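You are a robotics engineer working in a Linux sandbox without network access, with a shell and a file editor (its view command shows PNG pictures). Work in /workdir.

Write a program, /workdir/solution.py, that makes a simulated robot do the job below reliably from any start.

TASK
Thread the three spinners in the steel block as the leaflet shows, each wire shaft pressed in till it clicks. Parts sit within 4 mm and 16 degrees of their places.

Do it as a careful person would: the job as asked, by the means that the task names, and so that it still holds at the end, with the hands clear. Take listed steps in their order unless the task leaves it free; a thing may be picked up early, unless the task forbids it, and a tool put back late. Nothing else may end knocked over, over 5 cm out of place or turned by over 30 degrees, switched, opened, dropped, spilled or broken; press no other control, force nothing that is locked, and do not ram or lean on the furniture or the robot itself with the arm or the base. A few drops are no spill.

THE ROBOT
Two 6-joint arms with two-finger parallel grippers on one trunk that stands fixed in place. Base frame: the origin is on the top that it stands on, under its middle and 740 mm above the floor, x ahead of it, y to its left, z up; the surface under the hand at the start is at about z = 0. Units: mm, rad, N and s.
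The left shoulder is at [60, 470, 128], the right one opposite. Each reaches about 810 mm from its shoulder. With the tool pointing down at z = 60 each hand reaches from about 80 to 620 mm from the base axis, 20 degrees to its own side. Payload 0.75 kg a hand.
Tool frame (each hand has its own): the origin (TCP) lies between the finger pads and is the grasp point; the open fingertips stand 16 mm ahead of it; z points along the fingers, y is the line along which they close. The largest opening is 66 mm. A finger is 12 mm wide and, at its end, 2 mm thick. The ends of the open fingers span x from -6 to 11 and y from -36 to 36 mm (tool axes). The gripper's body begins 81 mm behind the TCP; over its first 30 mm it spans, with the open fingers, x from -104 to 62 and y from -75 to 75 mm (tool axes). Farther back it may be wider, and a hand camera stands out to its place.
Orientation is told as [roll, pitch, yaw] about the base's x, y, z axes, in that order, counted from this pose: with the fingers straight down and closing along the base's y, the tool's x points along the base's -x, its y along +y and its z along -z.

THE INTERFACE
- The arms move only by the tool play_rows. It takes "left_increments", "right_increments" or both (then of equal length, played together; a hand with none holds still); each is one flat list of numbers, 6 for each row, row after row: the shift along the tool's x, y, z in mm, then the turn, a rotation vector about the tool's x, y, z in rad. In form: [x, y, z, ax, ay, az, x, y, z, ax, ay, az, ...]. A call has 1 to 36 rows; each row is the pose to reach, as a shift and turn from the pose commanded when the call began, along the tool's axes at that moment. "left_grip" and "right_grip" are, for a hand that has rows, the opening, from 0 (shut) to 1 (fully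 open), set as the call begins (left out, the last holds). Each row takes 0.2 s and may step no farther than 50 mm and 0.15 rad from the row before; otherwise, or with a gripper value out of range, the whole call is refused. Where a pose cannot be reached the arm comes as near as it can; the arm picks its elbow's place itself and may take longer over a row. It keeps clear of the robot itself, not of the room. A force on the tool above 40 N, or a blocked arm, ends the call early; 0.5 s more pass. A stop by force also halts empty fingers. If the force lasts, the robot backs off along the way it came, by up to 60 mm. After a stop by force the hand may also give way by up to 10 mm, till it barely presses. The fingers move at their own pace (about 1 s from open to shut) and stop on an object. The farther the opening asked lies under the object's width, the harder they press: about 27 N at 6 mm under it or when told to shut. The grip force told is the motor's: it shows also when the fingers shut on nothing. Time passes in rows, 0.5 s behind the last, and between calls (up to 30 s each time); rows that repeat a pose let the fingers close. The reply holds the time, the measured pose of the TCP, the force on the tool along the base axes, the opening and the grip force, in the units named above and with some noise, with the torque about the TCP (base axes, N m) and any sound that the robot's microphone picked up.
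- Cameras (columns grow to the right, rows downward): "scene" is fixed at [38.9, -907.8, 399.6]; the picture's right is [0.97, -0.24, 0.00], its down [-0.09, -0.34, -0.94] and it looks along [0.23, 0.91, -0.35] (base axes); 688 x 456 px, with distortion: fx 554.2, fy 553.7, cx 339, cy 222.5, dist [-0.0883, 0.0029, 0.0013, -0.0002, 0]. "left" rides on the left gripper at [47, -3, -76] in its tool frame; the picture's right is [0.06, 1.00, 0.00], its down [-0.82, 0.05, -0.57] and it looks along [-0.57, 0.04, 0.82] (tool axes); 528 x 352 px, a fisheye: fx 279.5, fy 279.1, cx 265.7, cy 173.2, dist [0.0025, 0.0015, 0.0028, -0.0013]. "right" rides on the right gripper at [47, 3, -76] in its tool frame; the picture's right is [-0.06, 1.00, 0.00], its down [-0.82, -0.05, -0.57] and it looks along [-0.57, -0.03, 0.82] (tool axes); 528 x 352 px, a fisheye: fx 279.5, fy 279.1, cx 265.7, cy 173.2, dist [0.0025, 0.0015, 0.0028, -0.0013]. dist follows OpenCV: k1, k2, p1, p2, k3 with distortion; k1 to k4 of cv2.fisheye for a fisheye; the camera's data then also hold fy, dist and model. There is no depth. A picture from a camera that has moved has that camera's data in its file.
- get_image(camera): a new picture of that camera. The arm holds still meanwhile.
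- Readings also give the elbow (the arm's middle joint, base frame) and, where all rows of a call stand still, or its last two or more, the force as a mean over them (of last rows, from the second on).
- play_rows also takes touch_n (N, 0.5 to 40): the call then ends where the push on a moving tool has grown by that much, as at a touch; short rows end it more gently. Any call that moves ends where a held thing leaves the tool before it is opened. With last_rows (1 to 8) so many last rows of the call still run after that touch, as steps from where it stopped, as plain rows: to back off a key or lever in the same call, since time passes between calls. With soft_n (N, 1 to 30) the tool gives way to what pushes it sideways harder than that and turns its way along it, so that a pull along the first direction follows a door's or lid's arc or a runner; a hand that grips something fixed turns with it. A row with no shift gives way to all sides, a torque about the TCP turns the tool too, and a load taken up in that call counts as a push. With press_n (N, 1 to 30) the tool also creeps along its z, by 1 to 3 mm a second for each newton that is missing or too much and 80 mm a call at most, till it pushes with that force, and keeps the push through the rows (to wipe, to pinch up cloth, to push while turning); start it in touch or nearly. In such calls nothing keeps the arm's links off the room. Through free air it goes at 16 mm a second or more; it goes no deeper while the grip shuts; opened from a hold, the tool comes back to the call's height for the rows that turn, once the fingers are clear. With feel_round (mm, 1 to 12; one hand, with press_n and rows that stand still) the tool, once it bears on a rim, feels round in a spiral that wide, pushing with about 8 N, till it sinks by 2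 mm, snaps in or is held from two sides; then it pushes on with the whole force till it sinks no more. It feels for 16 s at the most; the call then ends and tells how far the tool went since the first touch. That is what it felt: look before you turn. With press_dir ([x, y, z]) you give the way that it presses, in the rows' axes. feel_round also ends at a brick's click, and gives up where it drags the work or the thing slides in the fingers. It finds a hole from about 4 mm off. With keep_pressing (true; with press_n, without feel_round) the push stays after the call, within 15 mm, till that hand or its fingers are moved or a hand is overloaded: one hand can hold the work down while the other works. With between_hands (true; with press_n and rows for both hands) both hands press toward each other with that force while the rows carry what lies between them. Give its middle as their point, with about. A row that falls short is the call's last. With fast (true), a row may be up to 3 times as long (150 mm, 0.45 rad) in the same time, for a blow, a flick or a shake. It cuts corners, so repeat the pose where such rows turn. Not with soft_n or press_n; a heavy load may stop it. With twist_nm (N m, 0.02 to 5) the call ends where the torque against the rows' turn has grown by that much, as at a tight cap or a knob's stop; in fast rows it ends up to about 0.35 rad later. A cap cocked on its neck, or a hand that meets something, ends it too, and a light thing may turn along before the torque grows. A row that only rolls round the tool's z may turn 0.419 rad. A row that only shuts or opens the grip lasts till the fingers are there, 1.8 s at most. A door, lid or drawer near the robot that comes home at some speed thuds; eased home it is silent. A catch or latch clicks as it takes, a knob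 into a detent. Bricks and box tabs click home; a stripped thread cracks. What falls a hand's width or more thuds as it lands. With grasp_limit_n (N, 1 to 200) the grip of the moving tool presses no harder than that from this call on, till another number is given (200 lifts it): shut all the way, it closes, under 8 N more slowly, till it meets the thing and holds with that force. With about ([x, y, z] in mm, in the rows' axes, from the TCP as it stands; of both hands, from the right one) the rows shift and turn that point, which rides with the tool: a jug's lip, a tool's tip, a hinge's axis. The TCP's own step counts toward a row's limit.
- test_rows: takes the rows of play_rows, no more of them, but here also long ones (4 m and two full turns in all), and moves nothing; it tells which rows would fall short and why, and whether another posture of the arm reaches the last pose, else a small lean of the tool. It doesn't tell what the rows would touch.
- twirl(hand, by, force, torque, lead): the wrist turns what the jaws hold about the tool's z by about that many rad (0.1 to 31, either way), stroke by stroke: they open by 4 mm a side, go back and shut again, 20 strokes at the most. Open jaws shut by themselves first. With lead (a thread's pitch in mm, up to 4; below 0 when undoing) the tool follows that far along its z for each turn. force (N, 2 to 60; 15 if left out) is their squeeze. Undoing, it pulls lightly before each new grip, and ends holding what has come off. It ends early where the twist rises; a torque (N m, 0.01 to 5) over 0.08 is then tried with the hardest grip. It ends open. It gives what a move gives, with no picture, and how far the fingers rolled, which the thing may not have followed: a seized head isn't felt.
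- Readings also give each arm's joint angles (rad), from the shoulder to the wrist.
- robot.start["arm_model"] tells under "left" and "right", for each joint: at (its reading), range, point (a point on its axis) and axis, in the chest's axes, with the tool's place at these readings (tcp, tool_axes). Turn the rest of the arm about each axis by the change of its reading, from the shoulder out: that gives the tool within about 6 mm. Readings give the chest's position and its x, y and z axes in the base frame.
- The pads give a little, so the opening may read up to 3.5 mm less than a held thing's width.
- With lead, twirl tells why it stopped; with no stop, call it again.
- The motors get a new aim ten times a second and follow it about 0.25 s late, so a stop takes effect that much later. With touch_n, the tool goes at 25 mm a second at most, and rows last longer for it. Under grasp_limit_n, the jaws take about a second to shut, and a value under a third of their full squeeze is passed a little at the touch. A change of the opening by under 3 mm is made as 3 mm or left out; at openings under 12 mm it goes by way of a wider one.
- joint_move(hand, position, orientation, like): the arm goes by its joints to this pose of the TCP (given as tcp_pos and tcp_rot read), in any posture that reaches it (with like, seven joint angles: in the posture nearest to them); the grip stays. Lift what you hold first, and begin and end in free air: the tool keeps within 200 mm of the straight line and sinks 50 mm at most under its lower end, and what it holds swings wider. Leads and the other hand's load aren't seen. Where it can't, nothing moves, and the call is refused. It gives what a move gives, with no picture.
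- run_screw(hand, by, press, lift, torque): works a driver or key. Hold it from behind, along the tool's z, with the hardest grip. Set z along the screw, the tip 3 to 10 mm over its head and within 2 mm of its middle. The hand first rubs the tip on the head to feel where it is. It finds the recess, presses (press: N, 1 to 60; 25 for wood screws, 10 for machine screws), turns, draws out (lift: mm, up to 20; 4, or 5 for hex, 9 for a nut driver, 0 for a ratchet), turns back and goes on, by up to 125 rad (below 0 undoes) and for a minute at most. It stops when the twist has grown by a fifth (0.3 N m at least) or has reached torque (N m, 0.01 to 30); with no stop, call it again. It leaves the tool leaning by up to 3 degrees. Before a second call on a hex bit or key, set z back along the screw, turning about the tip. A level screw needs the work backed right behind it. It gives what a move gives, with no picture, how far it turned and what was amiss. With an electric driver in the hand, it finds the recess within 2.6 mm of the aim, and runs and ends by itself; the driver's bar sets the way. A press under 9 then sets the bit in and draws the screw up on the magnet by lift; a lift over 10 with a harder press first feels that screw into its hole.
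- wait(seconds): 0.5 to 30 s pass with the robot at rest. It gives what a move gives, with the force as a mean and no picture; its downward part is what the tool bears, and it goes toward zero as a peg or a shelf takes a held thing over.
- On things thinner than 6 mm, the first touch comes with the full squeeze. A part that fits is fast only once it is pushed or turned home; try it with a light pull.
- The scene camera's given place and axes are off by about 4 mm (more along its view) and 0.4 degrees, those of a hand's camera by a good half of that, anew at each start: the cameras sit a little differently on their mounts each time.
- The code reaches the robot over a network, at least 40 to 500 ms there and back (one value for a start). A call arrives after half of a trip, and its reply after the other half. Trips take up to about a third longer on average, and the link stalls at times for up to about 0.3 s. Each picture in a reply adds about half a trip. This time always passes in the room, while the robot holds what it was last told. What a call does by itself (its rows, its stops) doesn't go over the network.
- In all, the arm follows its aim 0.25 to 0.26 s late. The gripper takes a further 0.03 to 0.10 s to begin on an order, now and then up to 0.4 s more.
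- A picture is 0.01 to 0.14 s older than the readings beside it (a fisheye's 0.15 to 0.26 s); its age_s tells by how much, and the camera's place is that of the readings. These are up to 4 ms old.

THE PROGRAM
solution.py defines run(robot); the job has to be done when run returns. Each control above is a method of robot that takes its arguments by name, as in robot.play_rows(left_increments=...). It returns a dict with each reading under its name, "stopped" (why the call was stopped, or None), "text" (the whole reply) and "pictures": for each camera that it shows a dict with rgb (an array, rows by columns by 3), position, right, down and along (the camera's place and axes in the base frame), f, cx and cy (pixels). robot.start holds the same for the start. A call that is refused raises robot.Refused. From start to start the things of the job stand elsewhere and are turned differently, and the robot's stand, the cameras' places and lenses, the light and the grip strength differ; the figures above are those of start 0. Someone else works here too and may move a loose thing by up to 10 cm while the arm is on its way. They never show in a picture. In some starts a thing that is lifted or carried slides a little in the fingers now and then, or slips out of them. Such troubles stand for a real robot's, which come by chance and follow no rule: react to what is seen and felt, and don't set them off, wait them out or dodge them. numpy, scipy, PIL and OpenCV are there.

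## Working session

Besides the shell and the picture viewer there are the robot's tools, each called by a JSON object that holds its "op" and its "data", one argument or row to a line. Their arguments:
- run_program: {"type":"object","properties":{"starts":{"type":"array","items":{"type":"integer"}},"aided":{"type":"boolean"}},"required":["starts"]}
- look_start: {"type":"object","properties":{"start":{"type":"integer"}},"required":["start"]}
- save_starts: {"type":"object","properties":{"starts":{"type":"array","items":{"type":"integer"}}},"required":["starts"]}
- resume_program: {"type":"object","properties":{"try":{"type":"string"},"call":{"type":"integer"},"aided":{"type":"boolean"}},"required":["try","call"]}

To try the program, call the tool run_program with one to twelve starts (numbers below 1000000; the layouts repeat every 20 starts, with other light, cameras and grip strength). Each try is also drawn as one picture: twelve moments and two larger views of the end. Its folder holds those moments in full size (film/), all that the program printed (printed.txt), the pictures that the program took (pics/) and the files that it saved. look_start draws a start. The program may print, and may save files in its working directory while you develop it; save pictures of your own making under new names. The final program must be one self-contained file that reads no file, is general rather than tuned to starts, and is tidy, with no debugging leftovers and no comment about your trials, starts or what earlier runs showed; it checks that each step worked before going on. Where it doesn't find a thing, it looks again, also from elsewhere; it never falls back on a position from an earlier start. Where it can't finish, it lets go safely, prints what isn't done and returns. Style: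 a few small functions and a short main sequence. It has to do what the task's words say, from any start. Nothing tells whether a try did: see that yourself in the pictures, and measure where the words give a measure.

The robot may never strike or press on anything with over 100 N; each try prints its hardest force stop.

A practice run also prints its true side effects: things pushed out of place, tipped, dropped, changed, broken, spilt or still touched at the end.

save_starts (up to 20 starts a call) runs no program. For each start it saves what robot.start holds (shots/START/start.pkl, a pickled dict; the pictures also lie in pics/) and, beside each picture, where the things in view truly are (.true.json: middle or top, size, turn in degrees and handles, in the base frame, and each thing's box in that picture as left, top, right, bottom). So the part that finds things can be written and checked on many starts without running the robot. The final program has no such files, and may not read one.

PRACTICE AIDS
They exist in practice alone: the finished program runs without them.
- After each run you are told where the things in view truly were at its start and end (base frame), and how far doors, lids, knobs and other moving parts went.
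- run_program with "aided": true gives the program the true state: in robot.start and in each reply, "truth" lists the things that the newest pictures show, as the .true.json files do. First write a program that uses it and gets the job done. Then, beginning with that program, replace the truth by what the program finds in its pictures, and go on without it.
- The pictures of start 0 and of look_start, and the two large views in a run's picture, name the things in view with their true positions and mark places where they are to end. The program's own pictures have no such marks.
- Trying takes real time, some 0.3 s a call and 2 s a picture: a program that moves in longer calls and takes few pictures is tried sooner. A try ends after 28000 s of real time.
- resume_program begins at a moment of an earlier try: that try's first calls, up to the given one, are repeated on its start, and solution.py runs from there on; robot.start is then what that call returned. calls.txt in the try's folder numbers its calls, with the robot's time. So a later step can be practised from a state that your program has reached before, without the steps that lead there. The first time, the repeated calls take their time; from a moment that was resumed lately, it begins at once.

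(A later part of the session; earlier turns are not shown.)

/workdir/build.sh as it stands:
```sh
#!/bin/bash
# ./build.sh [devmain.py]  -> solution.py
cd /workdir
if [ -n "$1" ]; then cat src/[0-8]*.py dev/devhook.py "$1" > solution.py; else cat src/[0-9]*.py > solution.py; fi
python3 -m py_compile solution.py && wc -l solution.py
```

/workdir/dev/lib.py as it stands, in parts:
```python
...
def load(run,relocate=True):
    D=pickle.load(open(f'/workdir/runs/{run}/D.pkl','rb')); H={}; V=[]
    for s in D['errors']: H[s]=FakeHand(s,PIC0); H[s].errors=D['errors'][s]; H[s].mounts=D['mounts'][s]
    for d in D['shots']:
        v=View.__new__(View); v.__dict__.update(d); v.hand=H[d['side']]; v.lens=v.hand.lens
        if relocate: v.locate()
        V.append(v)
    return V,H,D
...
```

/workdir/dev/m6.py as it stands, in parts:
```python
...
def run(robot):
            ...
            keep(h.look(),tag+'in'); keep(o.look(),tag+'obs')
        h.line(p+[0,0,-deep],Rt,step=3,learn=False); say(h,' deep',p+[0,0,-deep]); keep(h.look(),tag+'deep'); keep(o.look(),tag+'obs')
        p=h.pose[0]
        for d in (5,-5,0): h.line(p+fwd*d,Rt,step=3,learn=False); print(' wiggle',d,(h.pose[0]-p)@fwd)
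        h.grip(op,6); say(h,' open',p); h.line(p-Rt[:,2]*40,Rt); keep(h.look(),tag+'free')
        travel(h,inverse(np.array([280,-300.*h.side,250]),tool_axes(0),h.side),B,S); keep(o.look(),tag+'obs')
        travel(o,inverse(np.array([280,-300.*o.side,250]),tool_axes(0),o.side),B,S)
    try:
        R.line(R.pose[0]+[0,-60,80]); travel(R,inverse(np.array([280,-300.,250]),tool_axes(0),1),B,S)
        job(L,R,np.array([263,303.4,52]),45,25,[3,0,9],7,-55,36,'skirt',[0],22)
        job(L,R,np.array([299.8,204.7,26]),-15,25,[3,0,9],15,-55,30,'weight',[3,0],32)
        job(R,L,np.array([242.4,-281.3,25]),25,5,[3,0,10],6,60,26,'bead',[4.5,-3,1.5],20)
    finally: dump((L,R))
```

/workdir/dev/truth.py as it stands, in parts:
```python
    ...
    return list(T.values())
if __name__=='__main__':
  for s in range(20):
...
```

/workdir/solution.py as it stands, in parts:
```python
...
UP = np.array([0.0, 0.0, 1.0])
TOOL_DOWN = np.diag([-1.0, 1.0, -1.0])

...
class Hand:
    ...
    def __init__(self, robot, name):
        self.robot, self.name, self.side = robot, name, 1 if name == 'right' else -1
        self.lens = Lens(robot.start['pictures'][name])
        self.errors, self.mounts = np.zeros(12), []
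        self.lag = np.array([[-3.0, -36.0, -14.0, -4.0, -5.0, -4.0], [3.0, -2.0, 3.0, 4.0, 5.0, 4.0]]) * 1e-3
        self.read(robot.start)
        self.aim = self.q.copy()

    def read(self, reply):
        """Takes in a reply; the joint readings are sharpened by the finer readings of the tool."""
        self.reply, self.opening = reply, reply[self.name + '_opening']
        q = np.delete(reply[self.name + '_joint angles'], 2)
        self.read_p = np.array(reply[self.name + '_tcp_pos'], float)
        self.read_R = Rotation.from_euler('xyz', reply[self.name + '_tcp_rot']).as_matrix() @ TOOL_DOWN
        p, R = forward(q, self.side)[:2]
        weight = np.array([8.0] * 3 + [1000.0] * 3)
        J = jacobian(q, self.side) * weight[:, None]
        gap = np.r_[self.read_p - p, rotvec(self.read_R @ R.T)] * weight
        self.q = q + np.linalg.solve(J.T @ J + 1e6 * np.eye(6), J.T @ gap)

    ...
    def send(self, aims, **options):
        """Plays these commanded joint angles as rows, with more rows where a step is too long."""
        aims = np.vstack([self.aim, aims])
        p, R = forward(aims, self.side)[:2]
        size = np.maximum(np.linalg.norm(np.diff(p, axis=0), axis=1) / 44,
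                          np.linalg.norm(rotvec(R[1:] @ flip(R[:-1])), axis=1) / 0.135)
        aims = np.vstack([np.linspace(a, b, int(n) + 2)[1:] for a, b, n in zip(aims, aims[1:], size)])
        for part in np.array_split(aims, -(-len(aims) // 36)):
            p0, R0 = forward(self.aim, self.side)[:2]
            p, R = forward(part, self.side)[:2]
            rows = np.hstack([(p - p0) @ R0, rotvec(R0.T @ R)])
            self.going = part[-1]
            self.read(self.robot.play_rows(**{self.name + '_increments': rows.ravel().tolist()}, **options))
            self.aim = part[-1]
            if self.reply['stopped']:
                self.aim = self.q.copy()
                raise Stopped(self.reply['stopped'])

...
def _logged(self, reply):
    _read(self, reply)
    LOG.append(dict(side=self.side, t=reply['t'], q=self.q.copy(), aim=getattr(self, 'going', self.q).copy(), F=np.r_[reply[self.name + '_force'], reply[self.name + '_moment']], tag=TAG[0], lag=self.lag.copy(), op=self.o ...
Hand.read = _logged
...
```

```bash
cd /workdir/dev && cat > fake.py <<'E'
"""kinematic dry run: python3 fake.py [run call]"""
import sys,pickle,numpy as np,os
from scipy.spatial.transform import Rotation
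S={}; exec(compile(open('/workdir/solution.py').read(),'solution.py','exec'),S)
forward,inverse,turn=S['forward'],S['inverse'],S['turn']
class Robot:
    Refused=ValueError
    def __init__(s,q=None,t=0):
        s.q=q or {'left':np.array([0.906,0.295,1.204,0.003,1.651,0.902]),'right':np.array([1.047,0.216,1.319,-0.002,1.618,1.045])}; s.op={'left':66,'right':66}; s.t=t; s.calls=0; s.pics=0
        s.start=s.reply(); s.start['pictures']={n:s.pic(n) for n in s.q}
    def side(s,n): return 1 if n=='right' else -1
    def reply(s):
        r={'t':s.t,'stopped':None,'text':'','pictures':{}}; s.calls+=1
        for n,q in s.q.items():
            p,R=forward(q,s.side(n))[:2]; r.update({n+'_tcp_pos':p,n+'_tcp_rot':Rotation.from_matrix(R@S['TOOL_DOWN']).as_euler('xyz'),n+'_joint angles':np.insert(q,2,0),n+'_opening':s.op[n],n+'_force':[0,0,0],n+'_moment':[0,0,0],n+'_gripper_force':0})
        return r
    def pic(s,n):
        p,R=forward(s.q[n],s.side(n))[:2]; C=R@turn([-0.48,-0.48,1.5])
        return dict(rgb=np.zeros((352,528,3),np.uint8),position=p+R@[47,0,-76],right=C[:,0],down=C[:,1],along=C[:,2],f=279.5,fy=279.1,cx=265.7,cy=173.2,dist=[0.0025,0.0015,0.0028,-0.0013])
    def get_image(s,camera): s.pics+=1; return {'pictures':{camera:s.pic(camera)}}
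    def wait(s,seconds): s.t+=seconds; return s.reply()
    def joint_move(s,hand,position,orientation,like): s.q[hand]=np.delete(like,2); return s.reply()
    def play_rows(s,**k):
        for n in s.q:
            if n+'_increments' in k:
                p,R=forward(s.q[n],s.side(n))[:2]; rows=np.reshape(k[n+'_increments'],(-1,6)); s.t+=0.5+0.2*len(rows); assert len(rows)<=36
                for r in rows:
                    c=[inverse(p+R@r[:3],R@turn(r[3:]),s.side(n),b) for b in (1,-1)]; c=[s.q[n]+S['wrap'](x-s.q[n]) for x in c]; s.q[n]=min(c,key=lambda x:abs(x-s.q[n]).sum())
                    assert np.isfinite(s.q[n]).all()
                if n+'_grip' in k: s.op[n]=66*k[n+'_grip']
        return s.reply()
if __name__=='__main__':
    os.chdir('/tmp'); q=None; t=0
    if len(sys.argv)>1:
        t=float(sys.argv[2]); D=pickle.load(open(f'/workdir/runs/{sys.argv[1]}/D.pkl','rb')); q={n:[l for l in D['log'] if l['side']==sd and l['t']<=t+0.05][-1]['aim'] for n,sd in (('left',-1),('right',1))}
    r=Robot(q,t); S['run'](r); print('calls',r.calls,'pics',r.pics,'t',r.t)
E
cd .. && sed -i 's/R.line(R.pose\[0\]+\[0,-60,80\]); /R.line(R.pose[0]+[30,-20,60],tool_axes(0.6,0.2)); /' dev/m6.py && ./build.sh dev/m6.py && python3 dev/fake.py 021_start9 84.4 2>&1 | tail -5
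```

```text
578 solution.py
 wiggle 5 5.0776794226933095
 wiggle -5 -5.01312918367824
 wiggle 0 0.0786916610337728
 open [ 0.11  0.04 -1.26] F [0, 0, 0] 26.0 ['']
calls 84 pics 45 t 271.29999999999984
```

{"op": "resume_program", "data": {
  "try": "021_start9",
  "call": 59
}}

```text
start 9: the program ran to its end; ended at 281 s after 128 calls; force stops 0; side effects: none; picture: runs/023_start9/film.png
truly, at the start (base frame, mm): steel threading block middle [331.0, -10.0, 11.0], turned 166.0 degrees; spinner skirt middle [266.0, 299.0, 36.0], turned -100.0 degrees; brass bullet weight middle [303.0, 200.0, 25.0], turned 59.0 degrees; spinner bead middle [232.0, -376.0, 26.0], turned -96.0 degrees; spinner bead middle [241.0, -284.0, 26.0], turned -96.0 degrees; spinner blade middle [340.0, -329.0, 17.0], turned 2.0 degrees; spinner bead middle [290.0, -312.0, 26.0], turned -96.0 degrees; spinner skirt middle [350.0, 166.0, 41.0], turned -83.0 degrees; brass bullet weight middle [342.0, 354.0, 7.0], turned 177.0 degrees; spinner bead middle [286.0, -358.0, 26.0], turned -96.0 degrees; spinner blade middle [430.0, -370.0, 9.0], turned 58.0 degrees; spinner bead middle [246.0, -238.0, 26.0], turned -96.0 degrees; spinner skirt middle [378.0, 410.0, 12.0], turned -26.0 degrees; brass bullet weight middle [354.0, 287.0, 25.0], turned 12.0 degrees; spinner bead middle [295.0, -267.0, 26.0], turned -96.0 degrees; spinner blade middle [281.0, -387.0, 17.0], turned 143.0 degrees
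truly, at the end (base frame, mm): steel threading block middle [331.0, -10.0, 11.0], turned 166.0 degrees; spinner skirt middle [314.0, 94.0, 12.0], turned -37.0 degrees; brass bullet weight middle [331.0, -10.0, 80.0], turned 24.0 degrees; spinner bead middle [232.0, -376.0, 26.0], turned -96.0 degrees; spinner bead middle [333.0, -9.0, 168.0], turned -64.0 degrees; spinner blade middle [340.0, -329.0, 17.0], turned 2.0 degrees; spinner bead middle [290.0, -312.0, 26.0], turned -96.0 degrees; spinner skirt middle [349.0, 167.0, 41.0], turned -83.0 degrees; brass bullet weight middle [342.0, 354.0, 7.0], turned 177.0 degrees; spinner bead middle [286.0, -358.0, 26.0], turned -96.0 degrees; spinner blade middle [430.0, -370.0, 9.0], turned 58.0 degrees; spinner bead middle [246.0, -238.0, 26.0], turned -96.0 degrees; spinner skirt middle [378.0, 410.0, 12.0], turned -26.0 degrees; brass bullet weight middle [353.0, 288.0, 25.0], turned 13.0 degrees; spinner bead middle [295.0, -267.0, 26.0], turned -96.0 degrees; spinner blade middle [281.0, -387.0, 17.0], turned 143.0 degrees
shut [ 0.26 -0.24  0.53] F [0.3, -1.1, 2.5] 14.3 []
skirt miss 0 [2.04 0.93 2.36] F [10.2, -14.2, 6.2] 13.9 []
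 z1 [ 1.98  1.03 -0.37] F [10.0, -11.8, 5.5] 13.9 []
 z-3 [ 1.23  1.16 -1.82] F [10.0, -13.7, 6.5] 14.3 []
 z-7 [2.12 3.03 1.25] F [-7.2, 18.9, -4.1] 13.9 []
 deep [ 1.23 -0.1   1.42] F [2.4, 0.4, 8.4] 13.9 []
 wiggle 5 2.0820603241649573
 wiggle -5 -4.483689017014987
 wiggle 0 -1.4256113758819358
 open [ 6.    4.87 -0.48] F [-4.1, 17.2, -6.6] 35.4 []
shut [1.29 0.66 0.09] F [0.5, 1.4, 1.1] 12.6 []
weight miss 3 [ 0.45 -0.25  1.86] F [9.6, -16.1, 4.8] 12.6 []
 z1 [ 0.66 -0.46  0.86] F [5.3, -10.3, 1.3] 12.6 []
 z-3 [ 0.85 -0.34  2.56] F [8.9, -16.7, 9.5] 12.6 []
 z-7 [ 1.8  -2.04  4.38] F [7.4, -11.3, 14.7] 12.2 []
weight miss 0 [-2.13 -1.47 -0.39] F [9.3, -18.5, 5.2] 12.2 []
 z1 [ 1.27  0.26 -1.74] F [9.1, -16.7, 4.1] 12.2 []
 z-3 [1.53 0.01 1.94] F [8.8, -17.2, 6.3] 12.2 []
 z-7 [ 0.33 -1.4   1.52] F [4.4, -4.5, 6.8] 12.2 []
 deep [-0.16 -0.91  3.08] F [1.4, -3.6, 8.0] 12.2 []
 wiggle 5 2.6412681046628688
 wiggle -5 -2.120214041510931
 wiggle 0 -0.041464409265779205
 open [-0.72 -0.06 -0.21] F [0.2, 0.6, 2.2] 30.3 []
shut [-0.34 -0.07 -0.15] F [0.0, -0.8, 2.5] 11.6 []
bead miss 4.5 [ 0.73  1.41 -3.94] F [16.2, 26.3, 8.3] 11.6 []
 z1 [ 0.75  1.23 -4.9 ] F [16.2, 27.6, 8.1] 11.6 []
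 z-3 [ 0.61  0.82 -1.  ] F [14.8, 27.6, 8.4] 11.6 []
 z-7 [0.66 0.54 3.15] F [13.3, 25.1, 8.5] 11.6 []
bead miss -3 [ 0.15 -0.3   2.69] F [14.7, 24.2, 7.0] 11.6 []
 z1 [-0.09 -0.24 -0.73] F [15.0, 23.9, 6.9] 11.6 []
 z-3 [-0.07 -0.57  2.61] F [8.8, 17.7, 5.1] 11.6 []
 z-7 [ 0.71 -0.44  6.55] F [-4.2, -5.4, 5.8] 11.6 []
bead miss 1.5 [-0.44 -0.29  2.91] F [15.9, 25.3, 7.8] 11.6 []
 z1 [ 0.1  -0.54  2.33] F [1.6, 4.1, -1.7] 11.6 []
 z-3 [ 0.88 -0.17  2.6 ] F [13.9, 23.9, 9.8] 11.6 []
 z-7 [0.54 0.12 6.72] F [12.6, 19.2, 9.1] 11.6 []
 deep [ 0.28  1.27 19.83] F [12.9, 19.9, 15.5] 11.6 []
 wiggle 5 5.081666313438413
 wiggle -5 -3.9729335986226384
 wiggle 0 -0.11734483945892443
 open [ 0.82 -0.54  1.07] F [-3.4, -4.4, -2.0] 25.8 []
```

```bash
cd /workdir && ls -la . src dev runs && cat src/10_kin.py src/20_cam.py
```

```text
.:
total 76
drwxr-xr-x  9 agent agent  4096 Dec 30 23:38 .
drwxr-xr-x 22 root  root   4096 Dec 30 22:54 ..
drwxr-xr-x  2 agent agent  4096 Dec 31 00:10 __pycache__
-rwxr-xr-x  1 agent agent   236 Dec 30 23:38 build.sh
drwxr-xr-x  2 agent agent  4096 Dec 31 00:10 dev
drwxr-xr-x  2 agent agent  4096 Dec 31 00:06 pics
drwxr-xr-x 27 agent agent  4096 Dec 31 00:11 runs
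drwxr-xr-x 30 agent agent  4096 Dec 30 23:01 shots
-rw-r--r--  1 agent agent 28063 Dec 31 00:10 solution.py
drwxr-xr-x  2 agent agent  4096 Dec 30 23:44 src
drwxr-xr-x  3 agent agent  4096 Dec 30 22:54 start0
-rw-r--r--  1 agent agent   614 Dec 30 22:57 tab.py

dev:
total 200
drwxr-xr-x 2 agent agent  4096 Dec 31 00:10 .
drwxr-xr-x 9 agent agent  4096 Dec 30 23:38 ..
-rw-r--r-- 1 agent agent  1861 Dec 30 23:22 ba.py
-rw-r--r-- 1 agent agent  1704 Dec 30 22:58 base0.py
-rw-r--r-- 1 agent agent  3696 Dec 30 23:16 base1.py
-rw-r--r-- 1 agent agent 57794 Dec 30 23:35 cal.pkl
-rw-r--r-- 1 agent agent   257 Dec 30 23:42 cal9.txt
-rw-r--r-- 1 agent agent   662 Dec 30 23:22 cam.py
-rw-r--r-- 1 agent agent  1535 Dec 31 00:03 devhook.py
-rw-r--r-- 1 agent agent  2489 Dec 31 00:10 fake.py
-rw-r--r-- 1 agent agent  1252 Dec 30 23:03 kin.py
-rw-r--r-- 1 agent agent  2874 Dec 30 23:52 lib.py
-rw-r--r-- 1 agent agent  2849 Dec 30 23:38 m1.py
-rw-r--r-- 1 agent agent  1268 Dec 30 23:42 m2.py
-rw-r--r-- 1 agent agent  4636 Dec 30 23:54 m3.py
-rw-r--r-- 1 agent agent  3476 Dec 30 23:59 m4.py
-rw-r--r-- 1 agent agent  3129 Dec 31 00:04 m5.py
-rw-r--r-- 1 agent agent  4503 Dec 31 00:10 m6.py
-rw-r--r-- 1 agent agent  1103 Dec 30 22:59 mont.py
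-rw-r--r-- 1 agent agent  1973 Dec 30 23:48 room9.py
-rw-r--r-- 1 agent agent  2565 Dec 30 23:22 sfm_match.py
-rw-r--r-- 1 agent agent   848 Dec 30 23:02 t1.py
-rw-r--r-- 1 agent agent   494 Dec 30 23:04 t2.py
-rw-r--r-- 1 agent agent   885 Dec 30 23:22 t3.py
-rw-r--r-- 1 agent agent  3146 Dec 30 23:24 t4.py
-rw-r--r-- 1 agent agent  3520 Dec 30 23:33 t4b.py
-rw-r--r-- 1 agent agent   680 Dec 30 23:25 t5.py
-rw-r--r-- 1 agent agent  1003 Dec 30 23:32 t6.py
-rw-r--r-- 1 agent agent  1000 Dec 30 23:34 t7.py
-rw-r--r-- 1 agent agent  1082 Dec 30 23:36 t8.py
-rw-r--r-- 1 agent agent  1572 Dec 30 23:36 t9.py
-rw-r--r-- 1 agent agent  1032 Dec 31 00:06 truth.py
-rw-r--r-- 1 agent agent   239 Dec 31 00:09 v1.py
-rw-r--r-- 1 agent agent  2038 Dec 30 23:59 v2.py

runs:
total 108
drwxr-xr-x 27 agent agent 4096 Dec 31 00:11 .
drwxr-xr-x  9 agent agent 4096 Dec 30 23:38 ..
drwxr-xr-x  3 agent agent 4096 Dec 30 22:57 002_start1
drwxr-xr-x  4 agent agent 4096 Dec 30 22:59 003_start0
drwxr-xr-x  4 agent agent 4096 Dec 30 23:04 005_start1
drwxr-xr-x  4 agent agent 4096 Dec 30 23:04 005_start2
drwxr-xr-x  4 agent agent 4096 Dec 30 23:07 006_start1
drwxr-xr-x  4 agent agent 4096 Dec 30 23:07 006_start12
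drwxr-xr-x  4 agent agent 4096 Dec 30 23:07 006_start9
drwxr-xr-x  4 agent agent 4096 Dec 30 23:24 007_start1
drwxr-xr-x  4 agent agent 4096 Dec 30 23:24 007_start9
drwxr-xr-x  4 agent agent 4096 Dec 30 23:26 008_start9
drwxr-xr-x  4 agent agent 4096 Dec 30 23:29 009_start9
drwxr-xr-x  4 agent agent 4096 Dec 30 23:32 010_start9
drwxr-xr-x  4 agent agent 4096 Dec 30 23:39 011_start9
drwxr-xr-x  4 agent agent 4096 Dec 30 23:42 012_start9
drwxr-xr-x  4 agent agent 4096 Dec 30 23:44 013_start9
drwxr-xr-x  4 agent agent 4096 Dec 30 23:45 014_start9
drwxr-xr-x  4 agent agent 4096 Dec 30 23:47 015_start9
drwxr-xr-x  4 agent agent 4096 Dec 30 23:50 016_start9
drwxr-xr-x  4 agent agent 4096 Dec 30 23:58 017_start9
drwxr-xr-x  4 agent agent 4096 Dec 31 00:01 018_start9
drwxr-xr-x  3 agent agent 4096 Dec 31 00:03 019_start9
drwxr-xr-x  3 agent agent 4096 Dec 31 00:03 020_start9
drwxr-xr-x  4 agent agent 4096 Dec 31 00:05 021_start9
drwxr-xr-x  3 agent agent 4096 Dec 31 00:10 022_start9
drwxr-xr-x  4 agent agent 4096 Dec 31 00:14 023_start9

src:
total 36
drwxr-xr-x 2 agent agent 4096 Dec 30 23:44 .
drwxr-xr-x 9 agent agent 4096 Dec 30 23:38 ..
-rw-r--r-- 1 agent agent 3430 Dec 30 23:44 10_kin.py
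-rw-r--r-- 1 agent agent 2872 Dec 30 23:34 20_cam.py
-rw-r--r-- 1 agent agent 6726 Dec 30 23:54 30_hand.py
-rw-r--r-- 1 agent agent 5373 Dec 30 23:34 40_calib.py
-rw-r--r-- 1 agent agent 3624 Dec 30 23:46 50_room.py
"""Threads three inline spinners. Units: mm, rad; the base frame unless told otherwise."""
import cv2
import numpy as np
from scipy import ndimage, sparse
from scipy.optimize import least_squares
from scipy.spatial import ConvexHull
from scipy.spatial.transform import Rotation

UP = np.array([0.0, 0.0, 1.0])
TOOL_DOWN = np.diag([-1.0, 1.0, -1.0])


# ---------------------------------------------------------------- geometry and kinematics

def unit(v):
    v = np.asarray(v, float)
    return v / (np.linalg.norm(v, axis=-1, keepdims=True) + 1e-12)


def turn(rotvec):
    return Rotation.from_rotvec(rotvec).as_matrix()


def rotvec(R):
    return Rotation.from_matrix(R).as_rotvec()


def about(axis, angle):
    """Rotations about the x (0), y (1) or z (2) axis, for any array of angles."""
    angle = np.asarray(angle, float)
    R = np.zeros(angle.shape + (3, 3))
    i, j = (axis + 1) % 3, (axis + 2) % 3
    R[..., axis, axis] = 1
    R[..., i, i] = R[..., j, j] = np.cos(angle)
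    R[..., j, i] = np.sin(angle)
    R[..., i, j] = -np.sin(angle)
    return R


def flip(R):
    return np.swapaxes(R, -1, -2)


def apply(R, v):
    return np.einsum('...ij,...j->...i', R, v)


def wrap(angle):
    return (angle + np.pi) % (2 * np.pi) - np.pi


def tool_axes(heading, lean=0.0):
    """The tool with its camera facing that heading, the fingers leaning forward from straight down."""
    return about(2, heading) @ about(1, -np.asarray(lean)) @ TOOL_DOWN


JOINT_LOW = np.array([-3.054, -1.815, 0.035, -3.054, -1.832, -3.054])
JOINT_HIGH = np.array([3.054, 1.221, 3.106, 3.054, 2.199, 3.054])
UPPER_ARM, FOREARM, WRIST = np.array([60.0, 0.0, 300.0]), 300.0, 199.8


def shoulder(side):
    return np.array([60.0, -470.0 * side, 128.0])


def forward(q, side):
    """TCP, tool axes, elbow and wrist for joint angles q; side is 1 (right) or -1 (left)."""
    upper = about(2, side * q[..., 0]) @ about(1, q[..., 1])
    fore = upper @ about(1, q[..., 2])
    R = fore @ about(2, side * q[..., 3]) @ about(1, q[..., 4]) @ about(2, side * q[..., 5])
    elbow = shoulder(side) + upper @ UPPER_ARM
    wrist = elbow + FOREARM * fore[..., 2]
    return wrist + WRIST * R[..., 2], R, elbow, wrist


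def inverse(p, R, side, bend=1):
    """Joint angles for a tool pose with the wrist bent one way or the other; NaN out of reach."""
    w = p - WRIST * R[..., 2] - shoulder(side)
    out, dist, upper = np.hypot(w[..., 0], w[..., 1]), np.linalg.norm(w, axis=-1), np.linalg.norm(UPPER_ARM)
    cosine = (dist ** 2 + upper ** 2 - FOREARM ** 2) / (2 * dist * upper)
    waist = np.arctan2(w[..., 1], w[..., 0])
    rise = np.arctan2(out, w[..., 2]) - np.arccos(np.where(abs(cosine) < 1, cosine, np.nan))
    lift = rise - np.arctan2(UPPER_ARM[0], UPPER_ARM[2])
    fore = np.arctan2(out - upper * np.sin(rise), w[..., 2] - upper * np.cos(rise))
    M = flip(about(2, waist) @ about(1, fore)) @ R
    return np.stack([side * waist, lift, fore - lift,
                     side * np.arctan2(bend * M[..., 1, 2], bend * M[..., 0, 2]),
                     bend * np.arccos(np.clip(M[..., 2, 2], -1, 1)),
                     side * np.arctan2(bend * M[..., 2, 1], -bend * M[..., 2, 0])], -1)


def jacobian(q, side):
    """The TCP's shift and the tool's turn for each joint's turn."""
    p, R = forward(q + 1e-6 * np.vstack([np.zeros(6), np.eye(6)]), side)[:2]
    return np.hstack([p[1:] - p[0], rotvec(R[1:] @ R[0].T)]).T / 1e-6


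# ---------------------------------------------------------------- hand cameras

def camera_axes(picture):
    u, _, v = np.linalg.svd(np.array([picture['right'], picture['down'], picture['along']]).T)
    return u @ v


class Lens:
    """A fisheye lens: points in the camera's axes to pixels and back."""

    def __init__(self, picture):
        self.focal = np.array([picture['f'], picture['fy']])
        self.centre = np.array([picture['cx'], picture['cy']])
        self.dist = np.r_[np.array(picture['dist'])[::-1], 1.0]

    def pixels(self, points):
        off = np.hypot(points[..., 0], points[..., 1]) + 1e-12
        angle = np.arctan2(off, points[..., 2])
        return points[..., :2] * (angle * np.polyval(self.dist, angle ** 2) / off)[..., None] * self.focal + self.centre

    def rays(self, pixels):
        m = (np.asarray(pixels, float) - self.centre) / self.focal
        bent = np.linalg.norm(m, axis=-1) + 1e-12
        angle = bent
        for _ in range(4):
            angle = bent / np.polyval(self.dist, angle ** 2)
        return np.concatenate([m * (np.sin(angle) / bent)[..., None], np.cos(angle)[..., None]], -1)


def corrected(p, R, q, side, offsets):
    """Where a frame on the hand truly is, that is read at (p, R) with the joints reading q."""
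    p0, R0 = forward(q, side)[:2]
    p1, R1 = forward(q + offsets, side)[:2]
    change = R1 @ flip(R0)
    return p1 + apply(change, p - p0), change @ R


def true_camera(p, R, q, side, errors):
    """A camera's true pose; errors are six joint offsets, then the mount's shift and turn."""
    p, R = corrected(p, R, q, side, errors[:6])
    return p + R @ errors[6:9], R @ turn(errors[9:])


class View:
    """A picture of a hand's camera, with the true pose of the camera and of the tool."""

    def __init__(self, hand, picture):
        self.hand, self.lens, self.rgb = hand, hand.lens, picture['rgb']
        self.read = (np.array(picture['position'], float), camera_axes(picture), hand.q.copy())
        self.opening = hand.opening
        self.locate()

    def locate(self):
        self.p, self.R = true_camera(*self.read, self.hand.side, self.hand.errors)
        shift, axes = self.hand.mount()
        self.tool_R = self.R @ axes.T
        self.tool_p = self.p - self.tool_R @ shift

    def pixels(self, points):
        return self.lens.pixels((np.asarray(points, float) - self.p) @ self.R)

    def rays(self, pixels):
        return self.lens.rays(pixels) @ self.R.T

    def on_level(self, pixels, height):
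        rays = self.rays(pixels)
        return self.p + rays * ((height - self.p[2]) / np.minimum(rays[..., 2], -1e-3))[..., None]


def crossing(origins, rays):
    """The point nearest to all rays."""
    across = np.eye(3) - rays[:, :, None] * rays[:, None, :]
    return np.linalg.solve(across.sum(0) + 1e-9 * np.eye(3), apply(across, origins).sum(0))
```

```bash
cd /workdir && cat src/30_hand.py src/40_calib.py src/50_room.py
```

```text
# ---------------------------------------------------------------- one arm with its gripper and camera

FULL_OPENING = 66.0


class Stopped(Exception):
    """A move ended early or went astray."""


class Hand:
    """Works in true joint angles (reading plus offset) and commands ahead of the joints' friction."""

    def __init__(self, robot, name):
        self.robot, self.name, self.side = robot, name, 1 if name == 'right' else -1
        self.lens = Lens(robot.start['pictures'][name])
        self.errors, self.mounts = np.zeros(12), []
        self.lag = np.array([[-3.0, -36.0, -14.0, -4.0, -5.0, -4.0], [3.0, -2.0, 3.0, 4.0, 5.0, 4.0]]) * 1e-3
        self.read(robot.start)
        self.aim = self.q.copy()

    def read(self, reply):
        """Takes in a reply; the joint readings are sharpened by the finer readings of the tool."""
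        self.reply, self.opening = reply, reply[self.name + '_opening']
        q = np.delete(reply[self.name + '_joint angles'], 2)
        self.read_p = np.array(reply[self.name + '_tcp_pos'], float)
        self.read_R = Rotation.from_euler('xyz', reply[self.name + '_tcp_rot']).as_matrix() @ TOOL_DOWN
        p, R = forward(q, self.side)[:2]
        weight = np.array([8.0] * 3 + [1000.0] * 3)
        J = jacobian(q, self.side) * weight[:, None]
        gap = np.r_[self.read_p - p, rotvec(self.read_R @ R.T)] * weight
        self.q = q + np.linalg.solve(J.T @ J + 1e6 * np.eye(6), J.T @ gap)

    @property
    def joints(self):
        return self.q + self.errors[:6]

    @property
    def pose(self):
        return forward(self.joints, self.side)[:2]

    def mount(self):
        """The camera's true place and axes in the tool's frame."""
        mean = np.median(self.mounts, 0)
        axes = turn(mean[3:])
        return mean[:3] + axes @ self.errors[6:9], axes @ turn(self.errors[9:])

    def look(self):
        picture = self.robot.get_image(camera=self.name)['pictures'][self.name]
        self.mounts.append(np.r_[(picture['position'] - self.read_p) @ self.read_R,
                                 rotvec(self.read_R.T @ camera_axes(picture))])
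        return View(self, picture)

    def sync(self):
        """Makes the commanded pose known again. The hand has to be in free air."""
        self.aim = self.q + self.lag.mean(0)
        p, R = forward(self.aim, self.side)[:2]
        angles = Rotation.from_matrix(R @ TOOL_DOWN).as_euler('xyz')
        self.read(self.robot.joint_move(hand=self.name, position=p.tolist(), orientation=angles.tolist(),
                                        like=np.insert(self.aim, 2, 0).tolist()))

    def send(self, aims, **options):
        """Plays these commanded joint angles as rows, with more rows where a step is too long."""
        aims = np.vstack([self.aim, aims])
        p, R = forward(aims, self.side)[:2]
        size = np.maximum(np.linalg.norm(np.diff(p, axis=0), axis=1) / 44,
                          np.linalg.norm(rotvec(R[1:] @ flip(R[:-1])), axis=1) / 0.135)
        aims = np.vstack([np.linspace(a, b, int(n) + 2)[1:] for a, b, n in zip(aims, aims[1:], size)])
        for part in np.array_split(aims, -(-len(aims) // 36)):
            p0, R0 = forward(self.aim, self.side)[:2]
            p, R = forward(part, self.side)[:2]
            rows = np.hstack([(p - p0) @ R0, rotvec(R0.T @ R)])
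            self.going = part[-1]
            self.read(self.robot.play_rows(**{self.name + '_increments': rows.ravel().tolist()}, **options))
            self.aim = part[-1]
            if self.reply['stopped']:
                self.aim = self.q.copy()
                raise Stopped(self.reply['stopped'])

    def follow(self, path, learn=True, hold=3, **options):
        """Moves through these true joint angles, a row each, and learns the friction from where it ends."""
        at, aim, way, aims = self.q, self.aim, np.zeros(6), []
        for q in np.asarray(path) - self.errors[:6]:
            moves = abs(q - at) > 8e-4
            way = np.where(moves, np.sign(q - at), way)
            at = np.where(moves, q, at)
            aim = np.where(moves, q + np.where(way > 0, self.lag[1], self.lag[0]), aim)
            aims.append(aim)
        first = np.asarray(path)[min(2, len(path) - 1)] - self.joints
        taken_up = self.q + self.lag.mean(0) + 0.4 * np.sign(first) * np.diff(self.lag, axis=0)[0]
        start = self.q
        self.send([np.where(abs(first) > 8e-4, taken_up, self.aim)] + aims + [aim] * hold, **options)
        if learn:
            self.learn_lag(way, at - start)

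    def learn_lag(self, way, travel):
        surprise = np.clip(self.aim - self.q - np.where(way > 0, self.lag[1], self.lag[0]), -0.012, 0.012)
        gain = np.where(way == 0, 0, np.where(abs(travel) > 0.008, 0.6, 0.25))
        self.lag += gain * surprise * np.array([np.where(way < 0, 1, 0.4), np.where(way > 0, 1, 0.4)])

    def reach(self, p, R):
        """True joint angles for a tool pose, in the arm's present posture."""
        q = inverse(p, R, self.side, np.sign(self.joints[4]))
        q[..., [3, 5]] = self.joints[[3, 5]] + wrap(q[..., [3, 5]] - self.joints[[3, 5]])
        return q

    def swing(self, goal, step=36.0):
        """Goes straight in joint space, easing in and out."""
        p, R = forward(np.linspace(self.joints, goal, 9), self.side)[:2]
        rows = 8 * max(np.linalg.norm(np.diff(p, axis=0), axis=1).max() / step,
                       np.linalg.norm(rotvec(R[1:] @ flip(R[:-1])), axis=1).max() / 0.13)
        share = np.r_[0.5, np.ones(int(rows)), 0.5].cumsum()
        self.follow(self.joints + (share / share[-1])[:, None] * (goal - self.joints))

    def line(self, p, R=None, step=12.0, **options):
        """Takes the TCP straight to a pose, step mm a row."""
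        p0, R0 = self.pose
        spin = np.zeros(3) if R is None else rotvec(R @ R0.T)
        rows = int(max(np.linalg.norm(p - p0) / step, np.linalg.norm(spin) / 0.08)) + 1
        share = np.arange(1, rows + 1)[:, None] / rows
        path = self.reach(p0 + share * (p - p0), turn(share * spin) @ R0)
        if not (np.all(path > JOINT_LOW) and np.all(path < JOINT_HIGH)):
            raise Stopped('out of reach')
        self.follow(path, **options)

    def settle(self, p, R, within=0.7, tries=6):
        """Corrects the pose till the TCP is that near."""
        for _ in range(tries):
            if np.linalg.norm(self.pose[0] - p) < within:
                return True
            self.line(p, R)
        return False

    def grip(self, opening, rows=1, **options):
        rest = self.q + self.lag.mean(0) + 0.5 * (self.aim - self.q - self.lag.mean(0))
        self.send([rest] * rows, **{self.name + '_grip': float(np.clip(opening / FULL_OPENING, 0, 1))}, **options)


# ---------------------------------------------------------------- self-calibration

ERROR_SPREAD = np.r_[np.radians([3.0] * 6), [3.0] * 3, np.radians([0.25] * 3)]


def features(view):
    grey = cv2.cvtColor(view.rgb, cv2.COLOR_RGB2GRAY)
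    grey = np.clip(grey * (190.0 / np.percentile(grey, 97)), 0, 255).astype(np.uint8)
    free = ~ndimage.binary_dilation(view.fingers(), iterations=5)
    points, marks = cv2.SIFT_create(900, contrastThreshold=0.02, enable_precise_upscale=True).detectAndCompute(
        grey, free.astype(np.uint8))
    if marks is None:
        return np.zeros((0, 2)), np.zeros((0, 128), np.float32)
    return np.array([k.pt for k in points]), np.sqrt(marks / marks.sum(1, keepdims=True))


def matches(view_a, found_a, view_b, found_b):
    """Indices of features that look alike and agree with one motion of the camera."""
    (pixels_a, marks_a), (pixels_b, marks_b) = found_a, found_b
    if min(len(marks_a), len(marks_b)) < 15:
        return np.zeros((2, 0), int)
    gap = np.sqrt(np.maximum(2 - 2 * marks_a @ marks_b.T, 0))
    best, second = np.partition(gap, 1, axis=1)[:, :2].T
    a, b = np.arange(len(gap)), gap.argmin(1)
    rays_a, rays_b = view_a.lens.rays(pixels_a), view_b.lens.rays(pixels_b[b])
    good = (gap.argmin(0)[b] == a) & (best < 0.72 * second) & (best < 0.4) & (rays_a[:, 2] > 0.3) & (rays_b[:, 2] > 0.3)
    if good.sum() < 12:
        return np.zeros((2, 0), int)
    flat_a, flat_b = (r[good, :2] / r[good, 2:] for r in (rays_a, rays_b))
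    agree = cv2.findEssentialMat(flat_a, flat_b, np.eye(3), cv2.RANSAC, 0.999, 0.004)[1]
    if agree is None or agree.sum() < 12:
        return np.zeros((2, 0), int)
    return np.array([a[good], b[good]])[:, agree[:, 0] > 0]


def tracks(views):
    """Spots seen in three views or more: (view, spot) and pixel of each sighting, and the spots' rough places."""
    found = [features(v) for v in views]
    first = np.cumsum([0] + [len(f[0]) for f in found])
    links = np.hstack([matches(views[i], found[i], views[j], found[j]) + first[[i, j], None]
                       for i in range(len(views)) for j in range(i)])
    graph = sparse.coo_matrix((np.ones(links.shape[1]), tuple(links)), (first[-1], first[-1]))
    group = sparse.csgraph.connected_components(graph, directed=False)[1]
    seen_in = np.repeat(np.arange(len(views)), np.diff(first))
    pixels = np.vstack([f[0] for f in found])
    rays = np.vstack([v.rays(f[0]) for v, f in zip(views, found)])
    origins = np.array([v.p for v in views])[seen_in]
    sightings, spots = [], []
    for g in np.flatnonzero(np.bincount(group) >= 3):
        members = np.flatnonzero(group == g)
        members = members[np.bincount(seen_in[members])[seen_in[members]] == 1]
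        if len(members) < 3 or np.ptp(origins[members], axis=0).max() < 40:
            continue
        spot = crossing(origins[members], rays[members])
        if np.median((unit(spot - origins[members]) * rays[members]).sum(1)) > 0.99 and abs(spot[2] - 100) < 300:
            sightings += [(seen_in[m], len(spots), m) for m in members]
            spots.append(spot)
    view, spot, member = np.array(sightings, int).reshape(-1, 3).T
    return view, spot, pixels[member], np.array(spots)


def camera_poses(views, hands, errors):
    poses = [true_camera(*v.read, v.hand.side, errors[hands.index(v.hand)]) for v in views]
    return np.array([p for p, _ in poses]), np.array([R for _, R in poses])


def calibrate(hands, views):
    """Bundle adjustment of both arms' joint offsets and camera mounts. Gives the spots and the misfit in pixels."""
    view, spot, pixels, spots = tracks(views)
    errors, spread = np.array([h.errors for h in hands]), np.tile(ERROR_SPREAD, len(hands))
    lens = views[0].lens
    for step in range(16):
        p, R = camera_poses(views, hands, errors)
        moved = [camera_poses(views, hands, errors + 1e-5 * d.reshape(errors.shape)) for d in np.eye(errors.size)]
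        by_error = np.stack([np.hstack([p1 - p, rotvec(R1 @ flip(R))]) / 1e-5 for p1, R1 in moved], -1)
        arm = spots[spot] - p[view]
        local = apply(flip(R[view]), arm)
        misfit = pixels - lens.pixels(local)
        by_spot = np.stack([(lens.pixels(local + 1e-3 * d) - pixels + misfit) / 1e-3 for d in np.eye(3)], -1) @ flip(R[view])
        size = np.linalg.norm(misfit, axis=1)
        weight = (1 / 0.3 / np.sqrt(1 + (size / max(0.4, 20 * 0.6 ** step)) ** 2))[:, None, None]
        A = np.concatenate([-by_spot, np.cross(by_spot, arm[:, None])], -1) @ by_error[view] * weight
        B, r = by_spot * weight, misfit[..., None] * weight
        sums = sparse.csr_matrix((np.ones(len(spot)), (spot, np.arange(len(spot)))))
        BB, BA, Br = ((sums @ (flip(B) @ M).reshape(len(spot), -1)).reshape(len(spots), 3, -1) for M in (B, A, r))
        BB = np.linalg.inv(BB + 1e-4 * np.eye(3))
        normal = (flip(A) @ A).sum(0) - (flip(BA) @ BB @ BA).sum(0) + np.diag(spread ** -2)
        pull = (flip(A) @ r).sum(0) - (flip(BA) @ BB @ Br).sum(0) - (errors.ravel() / spread ** 2)[:, None]
        change = np.linalg.solve(normal, pull)
        spots += (BB @ (Br - BA @ change))[..., 0]
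        errors += change.reshape(errors.shape)
    for hand, e in zip(hands, errors):
        hand.errors = e
    for v in views:
        v.locate()
    return spots[np.bincount(spot, size < 1.0) >= 3], float(np.median(size))




# ---------------------------------------------------------------- clearance of gripper and arm

def box_corners(x, y, z):
    return np.array([(a, b, c) for a in x for b in y for c in z], float)


class Solid:
    """A convex piece of the gripper in the tool's frame; jaw tells which way it travels on opening."""

    def __init__(self, corners, jaw=0):
        hull = ConvexHull(corners)
        self.faces, self.jaw = np.unique(hull.equations.round(6), axis=0), jaw
        self.outline = np.unique(np.linspace(corners[:, None], corners[None], 5).reshape(-1, 3), axis=0)
        self.outline = self.outline[(abs(self.outline @ self.faces[:, :3].T + self.faces[:, 3]) < 0.01).sum(1) >= 2]

    def gap(self, points, opening):
        offset = self.faces[:, 3] - self.faces[:, 1] * self.jaw * opening / 2
        return (points @ self.faces[:, :3].T.astype(points.dtype) + offset.astype(points.dtype)).max(-1)

    def edges(self, opening):
        return self.outline + [0, self.jaw * opening / 2, 0]


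def finger(jaw):
    return Solid(np.vstack([box_corners((-5, 10), (0, 3 * jaw), (16,)),
                            box_corners((-30, 35), (0, 29 * jaw), (-50, -73))]), jaw)


GRIPPER = [finger(1), finger(-1),
           Solid(box_corners((-25, 25), (-79, 79), (-103, -72))),
           Solid(box_corners((20, 64), (-12, 12), (-96, -71))),
           Solid(box_corners((-121, -35), (-25, 25), (-143, -95))),
           Solid(box_corners((-42, 40), (-40, 40), (-235, -100)))]
FOREARM_RADIUS = 45.0


def rod(a, b, radius, spacing=5.0):
    """Balls (x, y, z, radius) along a line."""
    a, b = np.asarray(a, float), np.asarray(b, float)
    points = np.linspace(a, b, int(np.linalg.norm(b - a) / spacing) + 2)
    return np.c_[points, np.broadcast_to(radius, len(points))]


class Slab:
    """A box in the room: its middle, its axes and half its size."""

    def __init__(self, middle, axes, half):
        self.middle, self.axes, self.half = np.asarray(middle, float), axes, np.asarray(half, float)

    def gap(self, points):
        return (abs((points - self.middle) @ self.axes) - self.half).max(-1)


def segment_gap(points, a, b):
    """Distances (poses by points) from the segments a-b."""
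    along, off = (b - a)[:, None], points - a[:, None]
    share = np.clip((off * along).sum(-1) / (along ** 2).sum(-1), 0, 1)
    return np.linalg.norm(off - share[..., None] * along, axis=-1)


def clearance(q, side, opening, balls, slabs):
    """For each posture: the least gap of the fingers, and of the rest of hand and forearm, from these things."""
    p, R, elbow, wrist = forward(q, side)
    local = ((balls[:, :3] - p[:, None]) @ R).astype(np.float32)
    gaps = []
    for solid in GRIPPER:
        edges = p[:, None] + solid.edges(opening) @ flip(R)
        gaps.append(np.min([(solid.gap(local, opening) - balls[:, 3]).min(1), edges[..., 2].min(1)]
                           + [s.gap(edges).min(1) for s in slabs], 0))
    forearm = np.linspace(elbow, wrist, 7, axis=1)
    gaps.append(np.min([(segment_gap(balls[:, :3], elbow, wrist) - balls[:, 3]).min(1), forearm[..., 2].min(1)]
                       + [s.gap(forearm).min(1) for s in slabs], 0) - FOREARM_RADIUS)
    return np.min(gaps[:2], 0), np.min(gaps[2:], 0)


def within_limits(q, margin=0.1):
    """Inside the joints' ranges, and the upper arm not leaning back beyond the arm's own stand."""
    back = -UPPER_ARM[2] * np.sin(q[..., 1])
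    sideways = (back + 25) * np.sin(q[..., 0]) + 45 * np.cos(q[..., 0])
    return np.all((q > JOINT_LOW + margin) & (q < JOINT_HIGH - margin), -1) & ((sideways < 130) | (back < 0)) & (back < 200)
```

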